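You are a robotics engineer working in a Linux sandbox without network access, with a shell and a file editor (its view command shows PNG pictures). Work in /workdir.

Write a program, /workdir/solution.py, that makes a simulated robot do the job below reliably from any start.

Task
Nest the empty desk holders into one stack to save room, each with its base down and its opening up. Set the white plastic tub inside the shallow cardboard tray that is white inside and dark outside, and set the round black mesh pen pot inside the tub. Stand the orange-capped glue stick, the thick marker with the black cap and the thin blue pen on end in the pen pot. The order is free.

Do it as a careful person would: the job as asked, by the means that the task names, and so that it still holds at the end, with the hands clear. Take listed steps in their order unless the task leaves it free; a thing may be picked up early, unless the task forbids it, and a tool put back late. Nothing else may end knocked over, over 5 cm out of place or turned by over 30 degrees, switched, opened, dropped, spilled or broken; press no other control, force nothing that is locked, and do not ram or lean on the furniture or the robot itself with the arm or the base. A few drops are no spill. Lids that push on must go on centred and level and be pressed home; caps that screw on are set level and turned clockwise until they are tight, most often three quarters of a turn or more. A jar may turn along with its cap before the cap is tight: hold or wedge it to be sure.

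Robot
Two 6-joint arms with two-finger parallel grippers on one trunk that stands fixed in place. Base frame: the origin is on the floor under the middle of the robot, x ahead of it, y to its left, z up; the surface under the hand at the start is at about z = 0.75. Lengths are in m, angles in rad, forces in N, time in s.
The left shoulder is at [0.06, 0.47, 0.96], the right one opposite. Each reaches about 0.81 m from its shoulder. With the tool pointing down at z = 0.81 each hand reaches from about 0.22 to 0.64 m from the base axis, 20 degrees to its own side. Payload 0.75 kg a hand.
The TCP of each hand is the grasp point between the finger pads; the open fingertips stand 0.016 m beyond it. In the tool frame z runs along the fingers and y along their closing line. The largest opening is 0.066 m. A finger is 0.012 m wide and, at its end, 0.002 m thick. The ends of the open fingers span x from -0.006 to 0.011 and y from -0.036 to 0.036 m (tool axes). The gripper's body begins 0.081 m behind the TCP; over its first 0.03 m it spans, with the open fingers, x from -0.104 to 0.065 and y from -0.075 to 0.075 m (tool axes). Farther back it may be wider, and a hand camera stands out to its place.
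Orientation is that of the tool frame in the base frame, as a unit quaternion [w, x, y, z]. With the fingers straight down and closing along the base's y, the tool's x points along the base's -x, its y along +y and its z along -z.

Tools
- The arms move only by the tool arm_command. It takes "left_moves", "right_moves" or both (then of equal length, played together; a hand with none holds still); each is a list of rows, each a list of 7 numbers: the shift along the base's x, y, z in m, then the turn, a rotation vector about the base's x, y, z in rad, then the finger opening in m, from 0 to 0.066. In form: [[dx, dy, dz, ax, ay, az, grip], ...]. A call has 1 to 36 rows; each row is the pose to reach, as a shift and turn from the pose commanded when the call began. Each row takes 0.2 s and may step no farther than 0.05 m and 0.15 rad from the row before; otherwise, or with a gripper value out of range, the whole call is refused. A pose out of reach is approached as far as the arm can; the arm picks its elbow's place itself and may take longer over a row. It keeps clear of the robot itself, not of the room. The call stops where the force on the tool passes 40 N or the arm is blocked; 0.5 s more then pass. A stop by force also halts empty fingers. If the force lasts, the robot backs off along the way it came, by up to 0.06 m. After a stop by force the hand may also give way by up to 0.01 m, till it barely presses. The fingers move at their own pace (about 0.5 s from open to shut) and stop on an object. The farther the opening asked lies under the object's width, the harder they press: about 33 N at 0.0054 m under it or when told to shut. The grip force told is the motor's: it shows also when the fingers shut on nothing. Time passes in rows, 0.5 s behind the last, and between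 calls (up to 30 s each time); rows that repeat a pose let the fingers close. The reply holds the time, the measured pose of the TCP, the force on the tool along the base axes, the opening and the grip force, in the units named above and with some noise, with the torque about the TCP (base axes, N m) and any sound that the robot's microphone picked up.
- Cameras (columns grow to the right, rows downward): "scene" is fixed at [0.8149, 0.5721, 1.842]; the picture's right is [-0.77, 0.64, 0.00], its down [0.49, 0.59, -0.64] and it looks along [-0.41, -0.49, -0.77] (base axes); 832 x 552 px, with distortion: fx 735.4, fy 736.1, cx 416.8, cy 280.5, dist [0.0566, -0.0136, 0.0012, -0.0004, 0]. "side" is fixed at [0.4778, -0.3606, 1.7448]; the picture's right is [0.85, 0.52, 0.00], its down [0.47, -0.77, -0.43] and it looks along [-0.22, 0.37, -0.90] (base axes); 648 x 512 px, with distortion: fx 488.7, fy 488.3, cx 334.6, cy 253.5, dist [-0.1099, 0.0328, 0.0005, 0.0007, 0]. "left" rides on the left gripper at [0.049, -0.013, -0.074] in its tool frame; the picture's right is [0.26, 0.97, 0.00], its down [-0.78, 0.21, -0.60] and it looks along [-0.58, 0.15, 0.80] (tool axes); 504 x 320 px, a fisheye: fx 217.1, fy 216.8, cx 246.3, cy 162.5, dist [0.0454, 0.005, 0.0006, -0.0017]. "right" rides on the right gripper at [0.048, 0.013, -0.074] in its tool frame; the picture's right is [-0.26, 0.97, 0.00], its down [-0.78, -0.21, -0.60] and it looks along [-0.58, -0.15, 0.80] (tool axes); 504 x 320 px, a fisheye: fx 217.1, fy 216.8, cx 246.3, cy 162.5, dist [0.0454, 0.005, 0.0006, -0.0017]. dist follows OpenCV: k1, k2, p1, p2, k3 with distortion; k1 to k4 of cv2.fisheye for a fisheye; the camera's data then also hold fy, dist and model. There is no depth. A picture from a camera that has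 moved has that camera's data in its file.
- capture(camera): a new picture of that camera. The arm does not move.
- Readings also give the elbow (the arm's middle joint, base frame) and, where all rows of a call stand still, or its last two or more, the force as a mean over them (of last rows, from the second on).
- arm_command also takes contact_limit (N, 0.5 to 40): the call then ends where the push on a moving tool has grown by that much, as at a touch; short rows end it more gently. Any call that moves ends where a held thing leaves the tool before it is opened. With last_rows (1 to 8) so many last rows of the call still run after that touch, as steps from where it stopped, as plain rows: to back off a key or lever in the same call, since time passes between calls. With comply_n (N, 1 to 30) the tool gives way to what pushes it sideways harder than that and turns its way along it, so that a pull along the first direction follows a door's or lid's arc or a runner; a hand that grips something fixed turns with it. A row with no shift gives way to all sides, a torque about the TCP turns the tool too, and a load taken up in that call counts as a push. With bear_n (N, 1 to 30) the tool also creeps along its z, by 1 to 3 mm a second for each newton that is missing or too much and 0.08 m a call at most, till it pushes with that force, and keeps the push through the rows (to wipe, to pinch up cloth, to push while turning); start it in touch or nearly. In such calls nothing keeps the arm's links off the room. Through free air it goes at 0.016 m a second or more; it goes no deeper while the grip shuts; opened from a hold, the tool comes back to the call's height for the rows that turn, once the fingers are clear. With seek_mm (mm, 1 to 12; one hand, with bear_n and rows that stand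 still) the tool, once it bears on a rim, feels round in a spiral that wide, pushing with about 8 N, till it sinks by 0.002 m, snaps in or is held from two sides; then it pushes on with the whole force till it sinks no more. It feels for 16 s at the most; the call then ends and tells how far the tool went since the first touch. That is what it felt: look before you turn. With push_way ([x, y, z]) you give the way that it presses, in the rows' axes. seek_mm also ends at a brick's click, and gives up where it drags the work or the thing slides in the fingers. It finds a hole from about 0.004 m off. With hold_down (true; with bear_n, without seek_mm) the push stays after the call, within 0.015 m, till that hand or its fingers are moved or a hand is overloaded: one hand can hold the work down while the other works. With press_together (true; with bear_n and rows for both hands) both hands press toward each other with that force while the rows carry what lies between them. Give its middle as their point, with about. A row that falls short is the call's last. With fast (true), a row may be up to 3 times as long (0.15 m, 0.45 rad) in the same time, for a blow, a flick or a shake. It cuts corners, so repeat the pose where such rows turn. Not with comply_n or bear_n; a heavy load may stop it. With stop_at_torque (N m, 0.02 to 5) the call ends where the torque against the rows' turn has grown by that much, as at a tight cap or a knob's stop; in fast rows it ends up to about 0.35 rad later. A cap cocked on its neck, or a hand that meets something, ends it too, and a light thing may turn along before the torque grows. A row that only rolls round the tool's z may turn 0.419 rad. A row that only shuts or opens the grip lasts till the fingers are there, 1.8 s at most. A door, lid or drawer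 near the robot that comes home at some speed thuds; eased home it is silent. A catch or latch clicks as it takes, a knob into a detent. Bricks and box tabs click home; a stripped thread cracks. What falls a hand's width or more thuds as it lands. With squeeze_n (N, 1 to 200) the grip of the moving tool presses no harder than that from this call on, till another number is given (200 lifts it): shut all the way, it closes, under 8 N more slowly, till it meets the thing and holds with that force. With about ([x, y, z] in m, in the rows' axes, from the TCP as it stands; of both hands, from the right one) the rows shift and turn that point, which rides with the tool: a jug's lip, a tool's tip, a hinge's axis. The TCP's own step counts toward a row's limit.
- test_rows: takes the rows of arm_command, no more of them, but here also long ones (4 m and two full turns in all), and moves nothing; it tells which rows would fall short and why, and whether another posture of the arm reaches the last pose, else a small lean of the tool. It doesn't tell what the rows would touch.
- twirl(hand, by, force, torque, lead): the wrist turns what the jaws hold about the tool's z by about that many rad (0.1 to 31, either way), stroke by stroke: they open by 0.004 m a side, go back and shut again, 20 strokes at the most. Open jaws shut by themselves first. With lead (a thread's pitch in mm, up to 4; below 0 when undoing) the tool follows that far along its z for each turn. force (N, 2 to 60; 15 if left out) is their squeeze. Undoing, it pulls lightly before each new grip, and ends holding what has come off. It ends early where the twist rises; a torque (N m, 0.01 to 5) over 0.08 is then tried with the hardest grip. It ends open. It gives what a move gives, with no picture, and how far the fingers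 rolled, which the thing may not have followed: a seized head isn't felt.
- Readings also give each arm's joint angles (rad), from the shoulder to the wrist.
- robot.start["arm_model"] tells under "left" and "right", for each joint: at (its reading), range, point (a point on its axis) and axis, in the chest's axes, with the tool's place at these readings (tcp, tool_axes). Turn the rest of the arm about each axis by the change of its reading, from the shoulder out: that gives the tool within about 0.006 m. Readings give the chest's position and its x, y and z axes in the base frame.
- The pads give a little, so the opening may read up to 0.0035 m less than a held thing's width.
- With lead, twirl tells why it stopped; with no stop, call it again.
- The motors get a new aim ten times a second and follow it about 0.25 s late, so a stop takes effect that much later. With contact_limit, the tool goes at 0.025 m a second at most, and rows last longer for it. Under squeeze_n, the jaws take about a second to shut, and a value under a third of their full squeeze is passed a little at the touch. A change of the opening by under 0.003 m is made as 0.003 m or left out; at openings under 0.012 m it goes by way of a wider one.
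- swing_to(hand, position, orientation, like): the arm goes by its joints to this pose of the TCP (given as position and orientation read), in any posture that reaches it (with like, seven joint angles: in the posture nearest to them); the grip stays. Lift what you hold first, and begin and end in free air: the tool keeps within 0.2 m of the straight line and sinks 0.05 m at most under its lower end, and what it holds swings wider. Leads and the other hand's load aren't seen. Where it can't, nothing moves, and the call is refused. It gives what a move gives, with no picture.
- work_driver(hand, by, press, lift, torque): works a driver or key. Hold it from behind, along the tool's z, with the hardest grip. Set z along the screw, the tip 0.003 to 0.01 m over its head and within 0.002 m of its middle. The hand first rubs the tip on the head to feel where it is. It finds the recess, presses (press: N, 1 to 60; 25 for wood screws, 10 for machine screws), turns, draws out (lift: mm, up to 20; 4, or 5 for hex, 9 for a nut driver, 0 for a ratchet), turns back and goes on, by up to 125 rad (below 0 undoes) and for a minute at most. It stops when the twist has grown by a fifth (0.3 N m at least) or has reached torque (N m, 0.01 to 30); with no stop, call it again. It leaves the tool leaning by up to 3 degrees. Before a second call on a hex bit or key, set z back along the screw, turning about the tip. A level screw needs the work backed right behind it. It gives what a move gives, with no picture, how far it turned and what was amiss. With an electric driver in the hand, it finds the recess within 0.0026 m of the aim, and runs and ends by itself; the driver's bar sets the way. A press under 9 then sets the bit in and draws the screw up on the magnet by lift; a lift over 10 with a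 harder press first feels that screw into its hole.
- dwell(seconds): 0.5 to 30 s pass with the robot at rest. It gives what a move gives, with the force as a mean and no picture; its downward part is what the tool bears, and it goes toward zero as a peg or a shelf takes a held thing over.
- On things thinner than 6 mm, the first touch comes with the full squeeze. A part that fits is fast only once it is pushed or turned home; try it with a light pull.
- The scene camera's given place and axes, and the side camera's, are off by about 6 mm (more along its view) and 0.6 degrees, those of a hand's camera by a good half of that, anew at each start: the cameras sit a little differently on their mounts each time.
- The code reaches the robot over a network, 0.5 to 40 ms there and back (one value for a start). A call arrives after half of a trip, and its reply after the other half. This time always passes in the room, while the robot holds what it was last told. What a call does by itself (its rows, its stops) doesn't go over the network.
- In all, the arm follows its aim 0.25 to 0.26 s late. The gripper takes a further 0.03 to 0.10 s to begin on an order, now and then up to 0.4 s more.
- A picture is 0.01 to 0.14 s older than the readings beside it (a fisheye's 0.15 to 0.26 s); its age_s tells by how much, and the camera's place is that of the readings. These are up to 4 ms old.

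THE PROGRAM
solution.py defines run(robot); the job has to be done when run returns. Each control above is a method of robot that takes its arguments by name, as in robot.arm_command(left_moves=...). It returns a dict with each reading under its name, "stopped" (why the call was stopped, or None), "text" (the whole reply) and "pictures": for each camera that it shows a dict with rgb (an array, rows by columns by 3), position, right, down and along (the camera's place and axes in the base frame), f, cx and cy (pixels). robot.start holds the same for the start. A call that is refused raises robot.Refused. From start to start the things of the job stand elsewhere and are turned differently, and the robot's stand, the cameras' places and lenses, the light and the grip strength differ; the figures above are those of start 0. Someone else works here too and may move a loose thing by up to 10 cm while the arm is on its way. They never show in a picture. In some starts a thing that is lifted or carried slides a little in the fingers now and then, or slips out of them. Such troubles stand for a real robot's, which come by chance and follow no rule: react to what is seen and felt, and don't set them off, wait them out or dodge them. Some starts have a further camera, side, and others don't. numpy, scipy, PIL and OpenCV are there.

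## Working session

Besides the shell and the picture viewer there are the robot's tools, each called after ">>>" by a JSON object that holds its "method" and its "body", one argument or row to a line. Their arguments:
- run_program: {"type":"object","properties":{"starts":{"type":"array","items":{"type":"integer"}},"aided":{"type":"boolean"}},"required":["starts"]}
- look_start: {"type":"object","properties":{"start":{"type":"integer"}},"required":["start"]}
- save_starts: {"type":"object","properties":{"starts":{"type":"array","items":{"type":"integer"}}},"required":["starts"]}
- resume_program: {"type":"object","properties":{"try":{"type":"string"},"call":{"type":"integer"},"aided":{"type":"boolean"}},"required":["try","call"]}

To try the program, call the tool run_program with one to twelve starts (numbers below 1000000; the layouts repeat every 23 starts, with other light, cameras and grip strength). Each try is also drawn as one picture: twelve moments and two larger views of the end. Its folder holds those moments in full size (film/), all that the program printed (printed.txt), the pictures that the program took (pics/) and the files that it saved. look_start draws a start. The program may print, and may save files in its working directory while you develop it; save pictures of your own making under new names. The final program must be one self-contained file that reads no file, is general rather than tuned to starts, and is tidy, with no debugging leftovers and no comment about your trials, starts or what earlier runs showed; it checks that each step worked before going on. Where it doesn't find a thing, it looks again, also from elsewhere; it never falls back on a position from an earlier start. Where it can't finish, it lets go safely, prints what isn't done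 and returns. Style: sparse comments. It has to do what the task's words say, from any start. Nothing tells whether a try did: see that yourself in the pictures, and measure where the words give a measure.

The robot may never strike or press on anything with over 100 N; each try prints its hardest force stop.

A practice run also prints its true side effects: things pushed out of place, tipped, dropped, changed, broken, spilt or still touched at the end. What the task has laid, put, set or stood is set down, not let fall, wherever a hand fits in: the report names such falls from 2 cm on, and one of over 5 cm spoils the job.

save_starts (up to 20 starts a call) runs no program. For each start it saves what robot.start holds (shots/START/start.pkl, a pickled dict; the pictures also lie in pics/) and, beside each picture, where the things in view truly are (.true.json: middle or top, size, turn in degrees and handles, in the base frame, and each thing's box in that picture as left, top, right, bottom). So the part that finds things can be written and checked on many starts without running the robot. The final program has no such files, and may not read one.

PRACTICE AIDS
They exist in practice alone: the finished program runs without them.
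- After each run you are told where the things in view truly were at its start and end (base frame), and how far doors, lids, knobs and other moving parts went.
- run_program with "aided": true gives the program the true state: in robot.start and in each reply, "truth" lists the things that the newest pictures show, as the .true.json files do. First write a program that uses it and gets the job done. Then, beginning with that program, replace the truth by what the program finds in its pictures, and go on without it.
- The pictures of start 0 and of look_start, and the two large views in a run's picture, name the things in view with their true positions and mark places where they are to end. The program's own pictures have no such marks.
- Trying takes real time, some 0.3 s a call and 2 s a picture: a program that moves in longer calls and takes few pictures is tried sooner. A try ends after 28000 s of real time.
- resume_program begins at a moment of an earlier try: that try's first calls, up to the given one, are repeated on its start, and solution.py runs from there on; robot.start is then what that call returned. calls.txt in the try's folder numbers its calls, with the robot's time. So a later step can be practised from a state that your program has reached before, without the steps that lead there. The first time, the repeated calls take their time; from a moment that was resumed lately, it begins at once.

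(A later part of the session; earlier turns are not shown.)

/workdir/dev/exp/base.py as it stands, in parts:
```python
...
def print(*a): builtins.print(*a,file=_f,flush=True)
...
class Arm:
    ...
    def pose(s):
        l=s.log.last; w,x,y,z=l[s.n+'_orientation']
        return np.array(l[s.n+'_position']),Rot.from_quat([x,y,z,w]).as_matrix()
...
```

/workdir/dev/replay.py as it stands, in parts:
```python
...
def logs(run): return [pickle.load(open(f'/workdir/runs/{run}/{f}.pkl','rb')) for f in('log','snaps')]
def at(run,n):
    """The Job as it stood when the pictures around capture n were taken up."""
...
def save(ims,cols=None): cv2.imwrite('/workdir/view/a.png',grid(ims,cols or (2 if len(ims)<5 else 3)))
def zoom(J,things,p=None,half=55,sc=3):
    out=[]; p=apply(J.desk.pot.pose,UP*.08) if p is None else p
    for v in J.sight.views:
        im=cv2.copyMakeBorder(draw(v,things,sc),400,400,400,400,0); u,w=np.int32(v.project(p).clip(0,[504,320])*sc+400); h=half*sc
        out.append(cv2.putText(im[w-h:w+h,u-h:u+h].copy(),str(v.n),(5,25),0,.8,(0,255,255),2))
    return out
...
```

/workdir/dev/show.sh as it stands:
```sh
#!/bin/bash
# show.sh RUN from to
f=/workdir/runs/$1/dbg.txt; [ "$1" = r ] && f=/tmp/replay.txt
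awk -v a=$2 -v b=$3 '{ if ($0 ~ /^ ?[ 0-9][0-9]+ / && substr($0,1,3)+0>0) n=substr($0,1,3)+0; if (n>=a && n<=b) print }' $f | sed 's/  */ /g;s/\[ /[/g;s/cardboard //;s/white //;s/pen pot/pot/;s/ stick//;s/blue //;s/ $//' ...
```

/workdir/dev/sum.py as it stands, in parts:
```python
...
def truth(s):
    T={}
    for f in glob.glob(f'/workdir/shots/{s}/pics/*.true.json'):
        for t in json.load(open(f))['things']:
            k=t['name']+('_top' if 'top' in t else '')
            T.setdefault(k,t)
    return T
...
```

View /workdir/runs/017_start113/film.png

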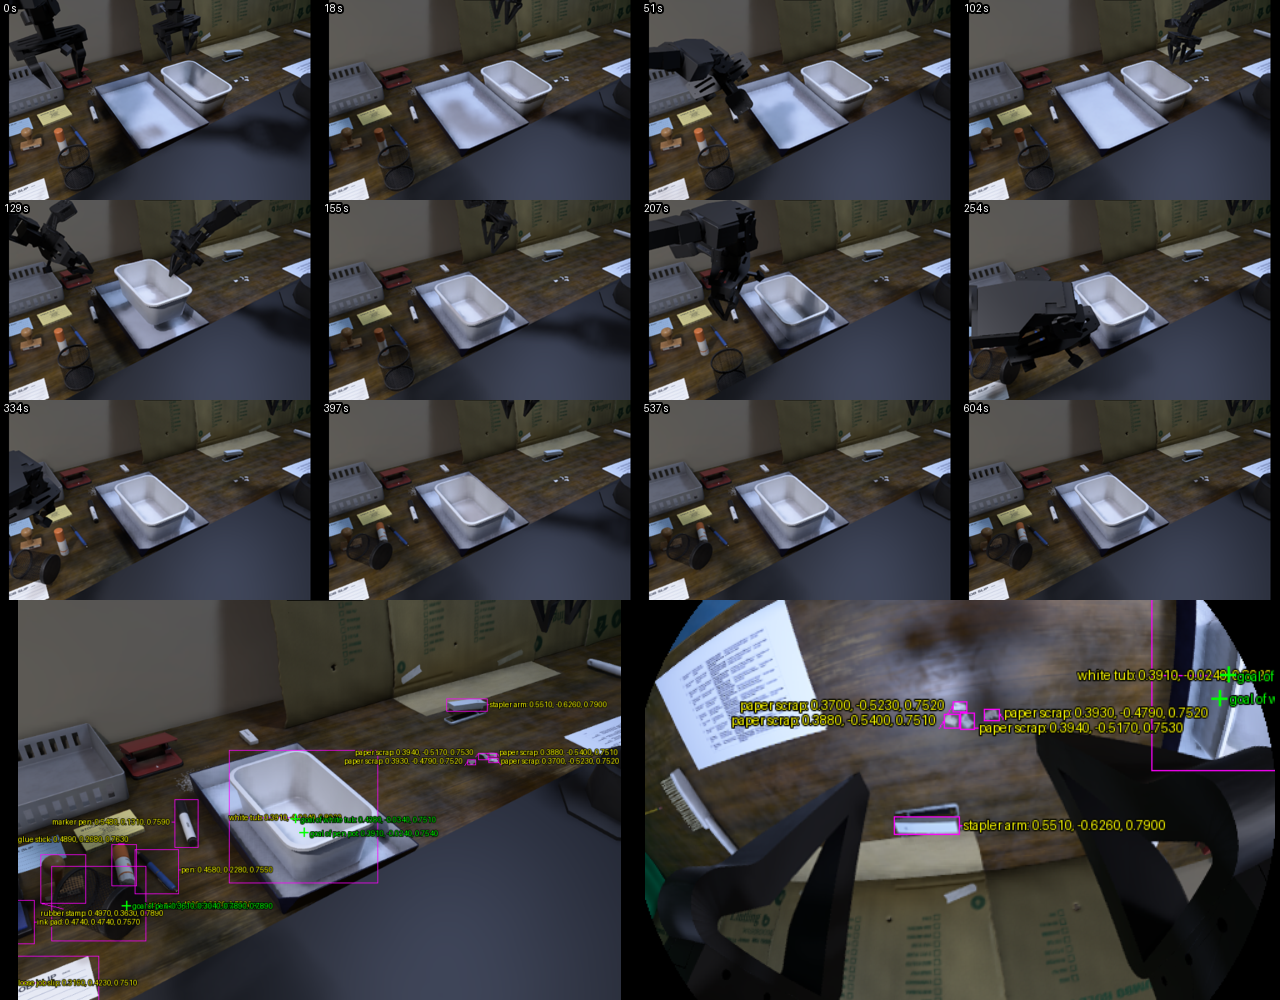

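```bash
cd /workdir/dev; cat > /tmp/z3.py <<'E'
import sys; sys.path.insert(0,'/workdir/dev')
from replay import *
ims=[]; run_='017_start113'; L,S=logs(run_)
for n in (114,140,154):
    J=at(run_,n); D=J.desk
    tt=[t for t in L[n][2]['truth'] if t['name']=='pen pot']; print(n,tt, (D.pot.pose[:3,3]).round(3).tolist(), D.pot.pose[:3,2].round(2).tolist())
    ims+=zoom(J,[D.pot],p=np.array(J.robot.truth['pen pot']['centre']),half=60 if n!=140 else 180,sc=3 if n!=140 else 1)
save(ims,5)
for k in range(142,147): r=L[k][2]; print(k,r['left_grip_width'],r['left_ft_force'],r.get('stopped'))
E
python3 /tmp/z3.py
```

```text
114 [{'name': 'pen pot', 'centre': [0.362, 0.374, 0.79], 'size': [0.08, 0.08, 0.098], 'yaw': -48.0, 'tilt': 90, 'foot_top_z': [0.745, 0.836]}, {'name': 'pen pot', 'top': [0.328, 0.344, 0.79], 'size': [0.055, 0.055], 'yaw': -48.0}] [0.255, 0.264, 0.75] [-0.0, -0.0, 1.0]
140 [{'name': 'pen pot', 'centre': [0.371, 0.364, 0.79], 'size': [0.08, 0.08, 0.098], 'yaw': -51.0, 'tilt': 90, 'foot_top_z': [0.737, 0.843]}, {'name': 'pen pot', 'top': [0.336, 0.336, 0.79], 'size': [0.055, 0.055], 'yaw': -51.0}] [0.33, 0.337, 0.79] [0.73, 0.68, 0.0]
154 [{'name': 'pen pot', 'centre': [0.4, 0.326, 0.789], 'size': [0.08, 0.08, 0.098], 'yaw': -61.0, 'tilt': 90, 'foot_top_z': [0.742, 0.836]}, {'name': 'pen pot', 'top': [0.361, 0.304, 0.789], 'size': [0.055, 0.055], 'yaw': -61.0}] [0.334, 0.334, 0.789] [0.71, 0.7, -0.0]
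142 0.0458 [-11.3, -1.2, 6.6] None
143 0.0464 [-9.9, 0.7, 9.1] None
144 0.0 [-3.3, 0.4, 4.9] None
145 0.0464 [-7.2, -1.4, 5.2] None
146 0.0464 [11.9, 2.0, -8.7] None
```

View /workdir/view/a.png

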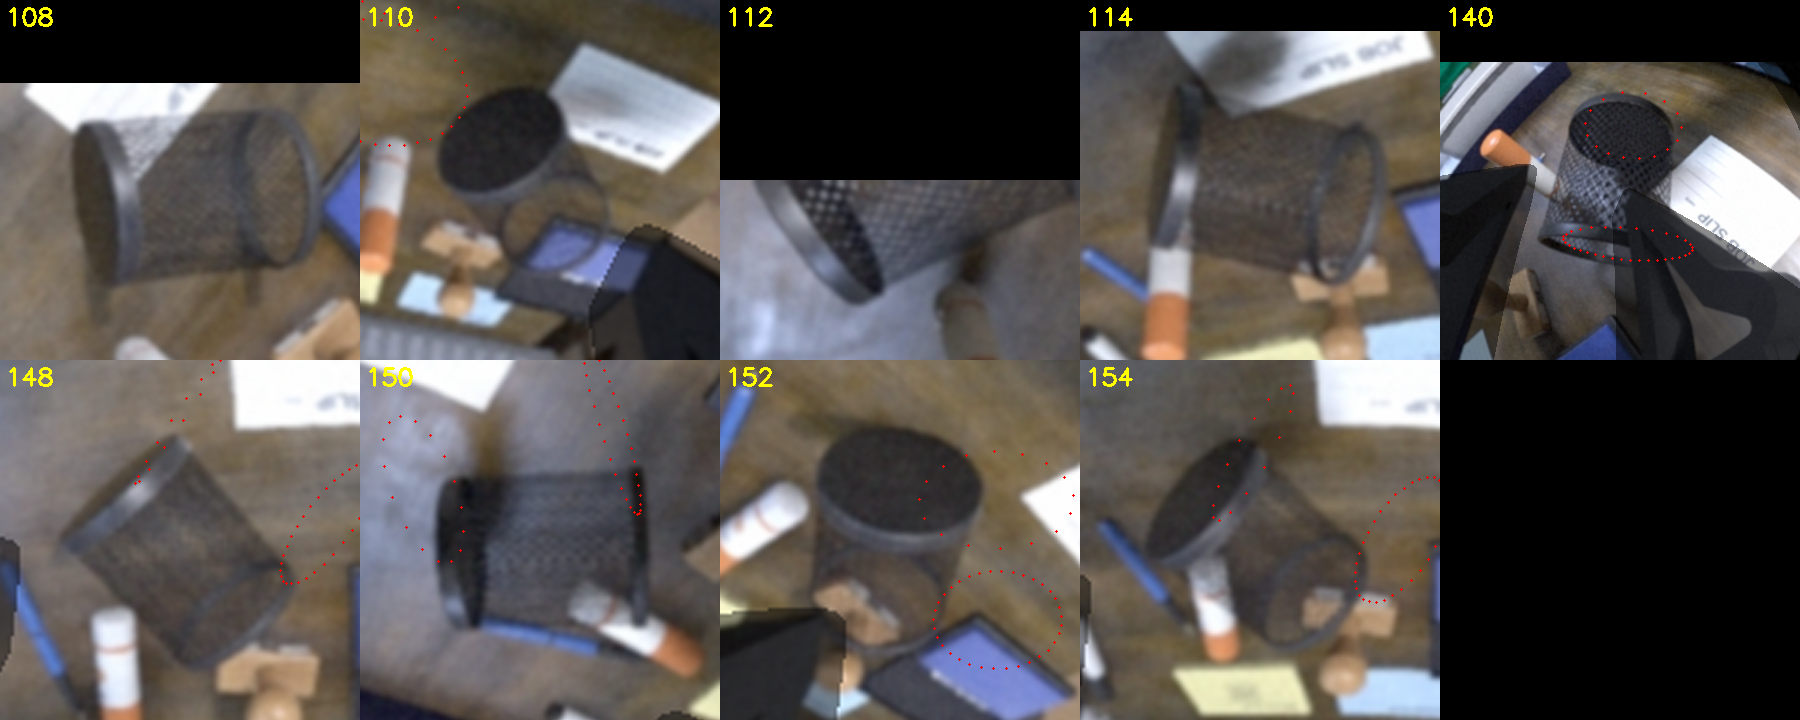

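```bash
cd /workdir; dev/show.sh 017_start111 32 52 130 | grep -v " go \|tray" | tail -n +7 | head -16; grep -n "TROUBLE\|===" runs/017_start111/dbg.txt | tail -4 | cut -c1-80;  grep "blue pen @" runs/017_start111/dbg.txt | tail -9 | tr -s ' ' | cut -c1-110; for r in 101 105; do grep -A1 -B1 "STOP" runs/017_start$r/dbg.txt | tr -s ' '| cut -c1-100; grep seek runs/017_start$r/dbg.txt | tr -s ' '| cut -c1-110; done; grep -h "track False\|inspect False" runs/017_start1{0,11,12}*/dbg.txt | tr -s ' ' | cut -c1-110; for r in 102 108; do grep "fetch ===\|put_back ===\| find [a-z ]*$" runs/017_start$r/dbg.txt | tr -s ' ' | sed 's/fetch === //' | tr '\n' ';'; echo; done
```

```text
 clutter [[459, 365, 832], [705, 206, 824]] stamp [0.466, 0.364, 0.789]
 32 fetch === tub
 32 best_grasp 0.4 [450 113 841] h-90 t18 camhi
 34 track True tub @[441 26 802] lean 0 sup 0.30/0.36 err [36 263 2] tilt 0
 34 best_grasp 1.5 [441 104 842] h-90 t19 camhi
 35 slide l [441 116 878] h-90 t19 camhi e[-1 1 -1] 0.5d w46.0
 36 track True tub @[445 21 802] lean 1 sup 0.28/0.36 err [40 258 2] tilt 0
 36 best_grasp 1.0 [446 99 843] h-90 t18 camlow
 37 slide l [446 108 871] h-90 t18 camlow e[1 0 2] 0.2d w46.0
 39 advance l [446 99 843] h-90 t18 camlow e[-2 0 -1] 0.6d w46.0 lag[-2, -1]
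 42 TROUBLE fetch the fingers missed the tub
 42 find tub
 50 track True pot @[329 176 799] lean 0 sup 1.42/1.69 err [-8 0 0] tilt 0
 50 seek False tub @[445 21 802] lean 1 sup 1.14/3.34 err [40 258 2] tilt 0
210:256   put_back ===
223:275   fetch === blue pen
247:314    review ===
268:331    TROUBLE find the blue pen wasn't found
275 find blue pen @[431 229 755] lean 90 sup 3.57/4.00 err [-8 1 0] tilt 0 
277 track True blue pen @[434 227 755] lean 90 sup 0.89/1.00 err [-5 -1 0] tilt 0 
279 track True blue pen @[434 227 755] lean 90 sup 0.83/1.00 err [-5 -1 0] tilt 0 
294 inspect True blue pen @[ 371 -14 1003] lean 1 sup 1.54/1.77 err [-4 2 -1] tilt 88 hold [-27 0 37] [0.81, -
299 inspect True blue pen @[364 -24 984] lean 1 sup 1.45/1.77 err [-4 2 0] tilt 89 hold [-26 0 37] [0.81, -0.0
323 track False blue pen @[368 -28 830] lean 1 sup 0.02/2.84 err [-4 21 4] tilt 71 
331 seek False blue pen @[368 -28 830] lean 1 sup 0.06/2.90 err [-4 21 4] tilt 71 
339 seek True blue pen @[368 -28 830] lean 1 sup 0.04/2.52 err [-4 21 4] tilt 71 
339 find blue pen @[368 -28 830] lean 1 sup 0.04/2.52 err [-4 21 4] tilt 71 
160 advance l [548 208 750] h-23 t28 camlow e[ 2 -2 20] 1.0d w40.3 TOUCH lag[1, 3, 9] 
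162 STOP stopped in row 6 (left hand): the held thing left the tool; the commanded pose is now the m
163 TROUBLE slide the marker slipped out of the fingers
171 seek True marker @[590 190 759] lean 89 sup 3.84/4.00 err [0 1 0] tilt 0 
184 seek True marker @[666 163 758] lean 90 sup 3.89/4.00 err [ 1 -1 -1] tilt 0 
229 go r [ 393 -76 1011] h106 t45 camlow e[ 2 0 -1] 0.6d w65.9 
230 STOP stopped in row 4 (left hand): the held thing left the tool; the commanded pose is now the m
231 TROUBLE go the blue pen slipped out of the fingers
170 seek True marker @[384 239 759] lean 90 sup 3.81/4.00 err [-9 -5 0] tilt 0 
240 seek True blue pen @[410 365 755] lean 90 sup 3.28/4.00 err [-8 -3 0] tilt 18 
154 track False marker @[562 70 758] lean 90 sup 0.01/1.00 err [ 91 -23 -1] tilt 0 
120 inspect False glue stick @[366 50 932] lean 0 sup 0.17/0.26 err [-10 0 2] tilt 0 hold [-2 0 46] [0.0, -0.0
124 inspect False glue stick @[368 50 919] lean 0 sup 0.17/0.26 err [-9 0 2] tilt 0 hold [-2 0 46] [0.0, -0.0,
128 inspect False glue stick @[368 52 933] lean 0 sup 0.23/0.32 err [-9 0 3] tilt 0 hold [-2 0 46] [0.0, -0.0,
132 inspect False glue stick @[367 50 921] lean 0 sup 0.17/0.26 err [-9 0 1] tilt 0 hold [-2 0 46] [0.0, -0.0,
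140 inspect False glue stick @[368 50 921] lean 1 sup 0.17/0.33 err [-10 -3 2] tilt 1 hold [ 0 0 46] [-0.03, -
128 inspect False glue stick @[365 -45 923] lean 1 sup 0.74/1.92 err [ 4 -3 1] tilt 1 hold [16 1 42] [-0.41, -
323 track False blue pen @[368 -28 830] lean 1 sup 0.02/2.84 err [-4 21 4] tilt 71 
 32 white tub; 70 pen pot;108 glue stick;149 marker;196 blue pen;209 put_back ===;218 find blue pen;226 blue pen;
 32 white tub; 69 pen pot;108 glue stick;149 marker;196 blue pen;209 put_back ===;220 find blue pen;228 blue pen;
```

```bash
cd /workdir/dev; wc -l src/*.py; cat build.sh; cat src/a_geom.py src/b_arm.py
```

```text
   97 src/a_geom.py
  177 src/b_arm.py
  192 src/c_things.py
  256 src/d_plan.py
  149 src/e_view.py
  271 src/f_sight.py
  350 src/g_job.py
 1492 total
#!/bin/bash
# build.sh [final]
cd /workdir/dev
if [ "$1" = final ]; then cat src/*.py > ../solution.py; else cat src/*.py exp/dbg_tail.py > ../solution.py; fi
python3 -m py_compile ../solution.py && wc -l ../solution.py
"""Nests the tub in the tray and the pen pot in the tub, then stands three sticks in the pot."""
import functools
import itertools

import cv2
import numpy as np
from scipy.spatial.transform import Rotation

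TABLE = 0.75
UP = np.array([0.0, 0.0, 1.0])
rad = np.radians
norm = np.linalg.norm
inv = np.linalg.inv


class Trouble(Exception):
    pass


def rot_y(a):
    c, s = np.cos(a), np.sin(a)
    return np.array([[c, 0, s], [0, 1, 0], [-s, 0, c]])


def rot_z(a):
    c, s = np.cos(a), np.sin(a)
    return np.array([[c, -s, 0], [s, c, 0], [0, 0, 1]])


def rot_vec(v):
    return cv2.Rodrigues(np.asarray(v, float))[0]


def turn_between(A, B):
    return Rotation.from_matrix(B[:3, :3] @ A[:3, :3].T).as_rotvec()


def frame(R=np.eye(3), p=(0, 0, 0)):
    T = np.eye(4)
    T[:3, :3], T[:3, 3] = R, p
    return T


def shifted(T, d):
    return frame(T[:3, :3], T[:3, 3] + d)


def blend(A, B, share):
    return frame(rot_vec(share * turn_between(A, B)) @ A[:3, :3], (A + share * (B - A))[:3, 3])


def distance(A, B):
    """Shift and turn between two poses as one length."""
    return norm((B - A)[:3, 3]) + 0.08 * norm(turn_between(A, B))


def apply(T, points):
    return points @ T[:3, :3].T + T[:3, 3]


def unit(v):
    return v / (norm(v, axis=-1, keepdims=True) + 1e-12)


def flat(angle):
    return np.array([np.cos(angle), np.sin(angle), 0.0])


def bearing(v):
    return np.arctan2(v[1], v[0])


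def tool(heading, tilt=0.0, roll=0.0):
    """Fingers down, then tipped toward the heading about their closing line."""
    return rot_z(heading) @ rot_y(np.pi - tilt) @ rot_z(roll)


def lattice(*axes):
    return np.stack(np.meshgrid(*axes, indexing="ij"), -1).reshape(-1, len(axes))


def box_skin(low, high, step):
    points = lattice(*[np.linspace(a, b, int((b - a) / step) + 2) for a, b in zip(low, high)])
    return points[(np.isclose(points, low) | np.isclose(points, high)).any(1)]


def rounded_loop(a, b, r, z, step):
    """Points and tangents, anticlockwise round a rounded rectangle."""
    angles = (np.arange(4)[:, None] + np.linspace(0, 1, 12)).ravel() * np.pi / 2
    centres = np.repeat([(1, 1), (-1, 1), (-1, -1), (1, -1)], 12, 0) * (a - r, b - r)
    corners = centres + r * np.c_[np.cos(angles), np.sin(angles)]
    corners = np.c_[np.vstack([corners, corners[:1]]), np.full(49, z)]
    run = np.r_[0, np.cumsum(norm(np.diff(corners, axis=0), axis=1) + 1e-9)]
    count = max(int(run[-1] / step), 8)
    at = (np.arange(count) + 0.5) * run[-1] / count
    points = np.stack([np.interp(at, run, c) for c in corners.T], 1)
    return points, unit(np.roll(points, -1, 0) - np.roll(points, 1, 0))


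UPPER, FORE, HAND, CRANK = np.hypot(0.3, 0.06), 0.3, 0.1997, np.arctan2(0.06, 0.3)
LOW = np.array([-2.9, -1.7, 0.6, -2.9, 0.2, -2.9])
HIGH = np.array([2.9, 1.15, 2.85, 2.9, 2.1, 2.9])
LEEWAY = np.array([0.1, 0.04, 0.15, 0.1, 0.06, 0.1])
PLAY = rad([0.12, 0, 0.31, 0.17, 0.21, 0.19])
GIVE = rad(0.378)  # of the shoulder, per N m
OPEN = 0.066


@functools.lru_cache
def hand_skin(opening):
    """Points on the gripper in the tool frame; the fingers come first."""
    parts = []
    for depth in np.arange(0, 0.09, 0.007):
        half, thick = min(0.008 + 0.27 * depth, 0.03), min(0.002 + 0.3 * depth, 0.024)
        across = 0.002 + np.linspace(-half, half, int(half / 0.004) + 1)
        faces = opening / 2 + np.array([0, thick])
        parts.append(lattice(across, np.r_[faces, -faces], [0.016 - depth]))
    return np.vstack(parts), BODY


BODY = np.vstack([
    box_skin((-0.032, -0.075, -0.12), (0.032, 0.075, -0.078), 0.016),
    box_skin((0.035, -0.03, -0.1), (0.066, 0.03, -0.066), 0.016),
    box_skin((-0.104, -0.025, -0.14), (-0.05, 0.025, -0.085), 0.016),
    *[rounded_loop(r, r, r, z, 0.016)[0] for r in (0.05, 0.085) for z in (-0.145, -0.19)]])
HAND_BALLS = np.array([(0, 0, -0.005, 0.018), (0, 0, -0.04, 0.04), (0, 0, -0.1, 0.08), (-0.075, 0, -0.11, 0.045),
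                       (0, 0, -0.17, 0.08)])


class Arm:
    """Joint angles here are the true ones: the readings plus the estimated offsets.

    Slack is how far each joint's command is ahead of the joint, which friction holds back.
    """

    def __init__(self, robot, name):
        self.robot, self.name = robot, name
        self.side = 1 if name == "left" else -1
        self.shoulder = np.array([0.06, 0.47 * self.side, 0.96])
        self.offset = np.zeros(6)
        self.mount = np.eye(4)
        self.slack = np.zeros(6)
        self.opening = OPEN
        self.other = self.load = self.hold = self.aimed = None
        self.note(robot.start)

    def note(self, reply):
        j, s = reply[self.name + "_joint angles"], -self.side
        self.read = np.array([s * j[0], j[1], j[3], s * j[4], j[5], s * j[6]])
        self.width, self.force = reply[self.name + "_grip_width"], reply[self.name + "_ft_force"]
        torque = np.cross(self.wrist(self.read) - self.shoulder, self.force)
        self.slack[1] = -GIVE * rot_z(self.read[0])[:, 1] @ torque
        if self.load:
            self.load.pose = self.pose @ self.hold

    @property
    def q(self):
        return self.read + self.offset

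    @property
    def pose(self):
        return self.fk(self.q)

    def elbow(self, q):
        return self.shoulder + UPPER * (rot_z(q[0]) @ rot_y(q[1] + CRANK))[:, 2]

    def wrist(self, q):
        return self.elbow(q) + FORE * (rot_z(q[0]) @ rot_y(q[1] + q[2]))[:, 2]

    def fk(self, q):
        R = rot_z(q[0]) @ rot_y(q[1] + q[2]) @ rot_z(q[3]) @ rot_y(q[4]) @ rot_z(q[5])
        return frame(R, self.wrist(q) + HAND * R[:, 2])

    def hinges(self, q):
        """The twist of each joint about the base's origin, one to a column."""
        waist = rot_z(q[0])
        fore = waist @ rot_y(q[1] + q[2])
        axes = np.array([UP, waist[:, 1], waist[:, 1], fore[:, 2], (fore @ rot_z(q[3]))[:, 1], self.fk(q)[:3, 2]])
        points = [self.shoulder] * 2 + [self.elbow(q)] * 2 + [self.wrist(q)] * 2
        return np.c_[axes, np.cross(points, axes)].T

    def balls(self, q):
        """Rows of x, y, z, radius that cover the hand and the forearm."""
        hand, fore = apply(self.fk(q), HAND_BALLS[:, :3]), np.linspace(self.elbow(q), self.wrist(q), 6)
        return np.vstack([np.c_[hand, HAND_BALLS[:, 3]], np.c_[fore, [0.05] * 6]])

    def eye_on(self, target, heading, slant, away, spin=0.0):
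        """The TCP pose that shows the target in the part of the picture that the fingers leave free."""
        R = tool(heading, slant, spin)
        eye, R = target - away * R[:, 2], R @ rot_y(rad(10))
        return frame(R, eye - R @ (0.049, -0.013 * self.side, -0.074))

    def ik(self, T, leeway=0.0):
        w = T[:3, 3] - HAND * T[:3, 2] - self.shoulder
        cosine = (w @ w - UPPER ** 2 - FORE ** 2) / (2 * UPPER * FORE)
        if abs(cosine) >= 1:
            return None
        bend = np.arccos(cosine)
        pitch = np.arctan2(norm(w[:2]), w[2]) - np.arctan2(FORE * np.sin(bend), UPPER + FORE * cosine)
        M = (rot_z(bearing(w)) @ rot_y(pitch + bend)).T @ T[:3, :3]
        q = np.array([bearing(w), pitch - CRANK, bend + CRANK, np.arctan2(M[1, 2], M[0, 2]),
                      np.arccos(np.clip(M[2, 2], -1, 1)), np.arctan2(M[2, 1], -M[2, 0])])
        return q if (q > LOW - leeway * LEEWAY).all() and (q < HIGH + leeway * LEEWAY).all() else None

    @staticmethod
    def strain(q):
        """Cost of a posture that is near a limit, stretched out or straight in the wrist."""
        low = np.maximum(LOW + [0.3, 0.3, 0.6, 0.3, 0.35, 0.35] - q, 0)
        high = np.maximum(q - HIGH + [0.3, 0.2, 0.35, 0.3, 0.2, 0.35], 0)
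        return 8 * (low @ low + high @ high) + 0.05 * abs(q[3]) + 20 * max(0.85 - q[2], 0)

    def line(self, A, B):
        count, path = int(distance(A, B) / 0.012) + 1, []
        for share in np.arange(1, count + 1) / count:
            q = self.ik(blend(A, B, share), leeway=1)
            if q is None or path and abs(q - path[-1]).max() > 0.4:
                return None
            path.append(q)
        return path

    @staticmethod
    def sweep(q0, q1):
        count = int((abs(q1 - q0) * [2, 2, 2, 1, 1, 1]).max() / 0.08) + 1
        return list(np.linspace(q0, q1, count + 1)[1:])

    def aim(self, q, slack):
        """The joint angles to command so that the soft joints come to rest at q."""
        return q - self.offset + slack - [0, 0.047 * norm((self.wrist(q) - self.shoulder)[:2]), 0, 0, 0, 0]

    def play(self, q):
        """The slack of joints that turn backward and forward."""
        reach, low, high = norm((self.wrist(q) - self.shoulder)[:2]), -PLAY, PLAY.copy()
        low[1], high[1] = -GIVE * (2 + 4.4 * reach), GIVE * (1.15 + 2.15 * reach)
        return low, high

    def pace(self, aims, step):
        poses = [self.fk(q) for q in aims]
        spans = [max(norm((B - A)[:3, 3]), norm(turn_between(A, B)) / 3.6, abs(dq).max() / 5)
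                 for A, B, dq in zip(poses, poses[1:], np.diff(aims, axis=0))]
        run = np.r_[0, np.cumsum(spans)]
        at = np.linspace(0, run[-1], int(run[-1] / step) + 2)
        return [self.fk(q) for q in np.stack([np.interp(at, run, joint) for joint in np.transpose(aims)], 1)]

    def send(self, poses):
        """Leads the command from the first pose through the rest; tells what stopped the arm."""
        poses = poses + poses[-1:]
        for k in range(0, len(poses) - 1, 36):
            rows = [[*(T - poses[k])[:3, 3], *turn_between(poses[k], T), self.opening] for T in poses[k + 1:k + 37]]
            reply = self.robot.arm_command(**{self.name + "_moves": np.array(rows).tolist()})
            for arm in (self, self.other):
                arm.slack = arm.slack * (not reply["stopped"])
                arm.note(reply)
            if reply["stopped"]:
                return reply["stopped"]
        return None

    def follow(self, path, step):
        last = self.q
        aims = [self.aim(last, self.slack)]
        for goal in path:
            self.slack = np.clip(self.slack + 10 * (goal - last), *self.play(goal))
            aims += [self.aim(last, self.slack), self.aim(goal, self.slack)]
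            last = goal
        self.aimed = aims[-1]
        return self.send(self.pace(aims, step))

    def relax(self):
        """Takes back the push of a move that fell short."""
        self.slack = np.zeros(6)
        self.send(self.pace([self.aimed, self.aim(self.q, self.slack)], 0.02))

    def grip(self, opening):
        self.opening = opening
        self.send([self.pose] * 4)
```

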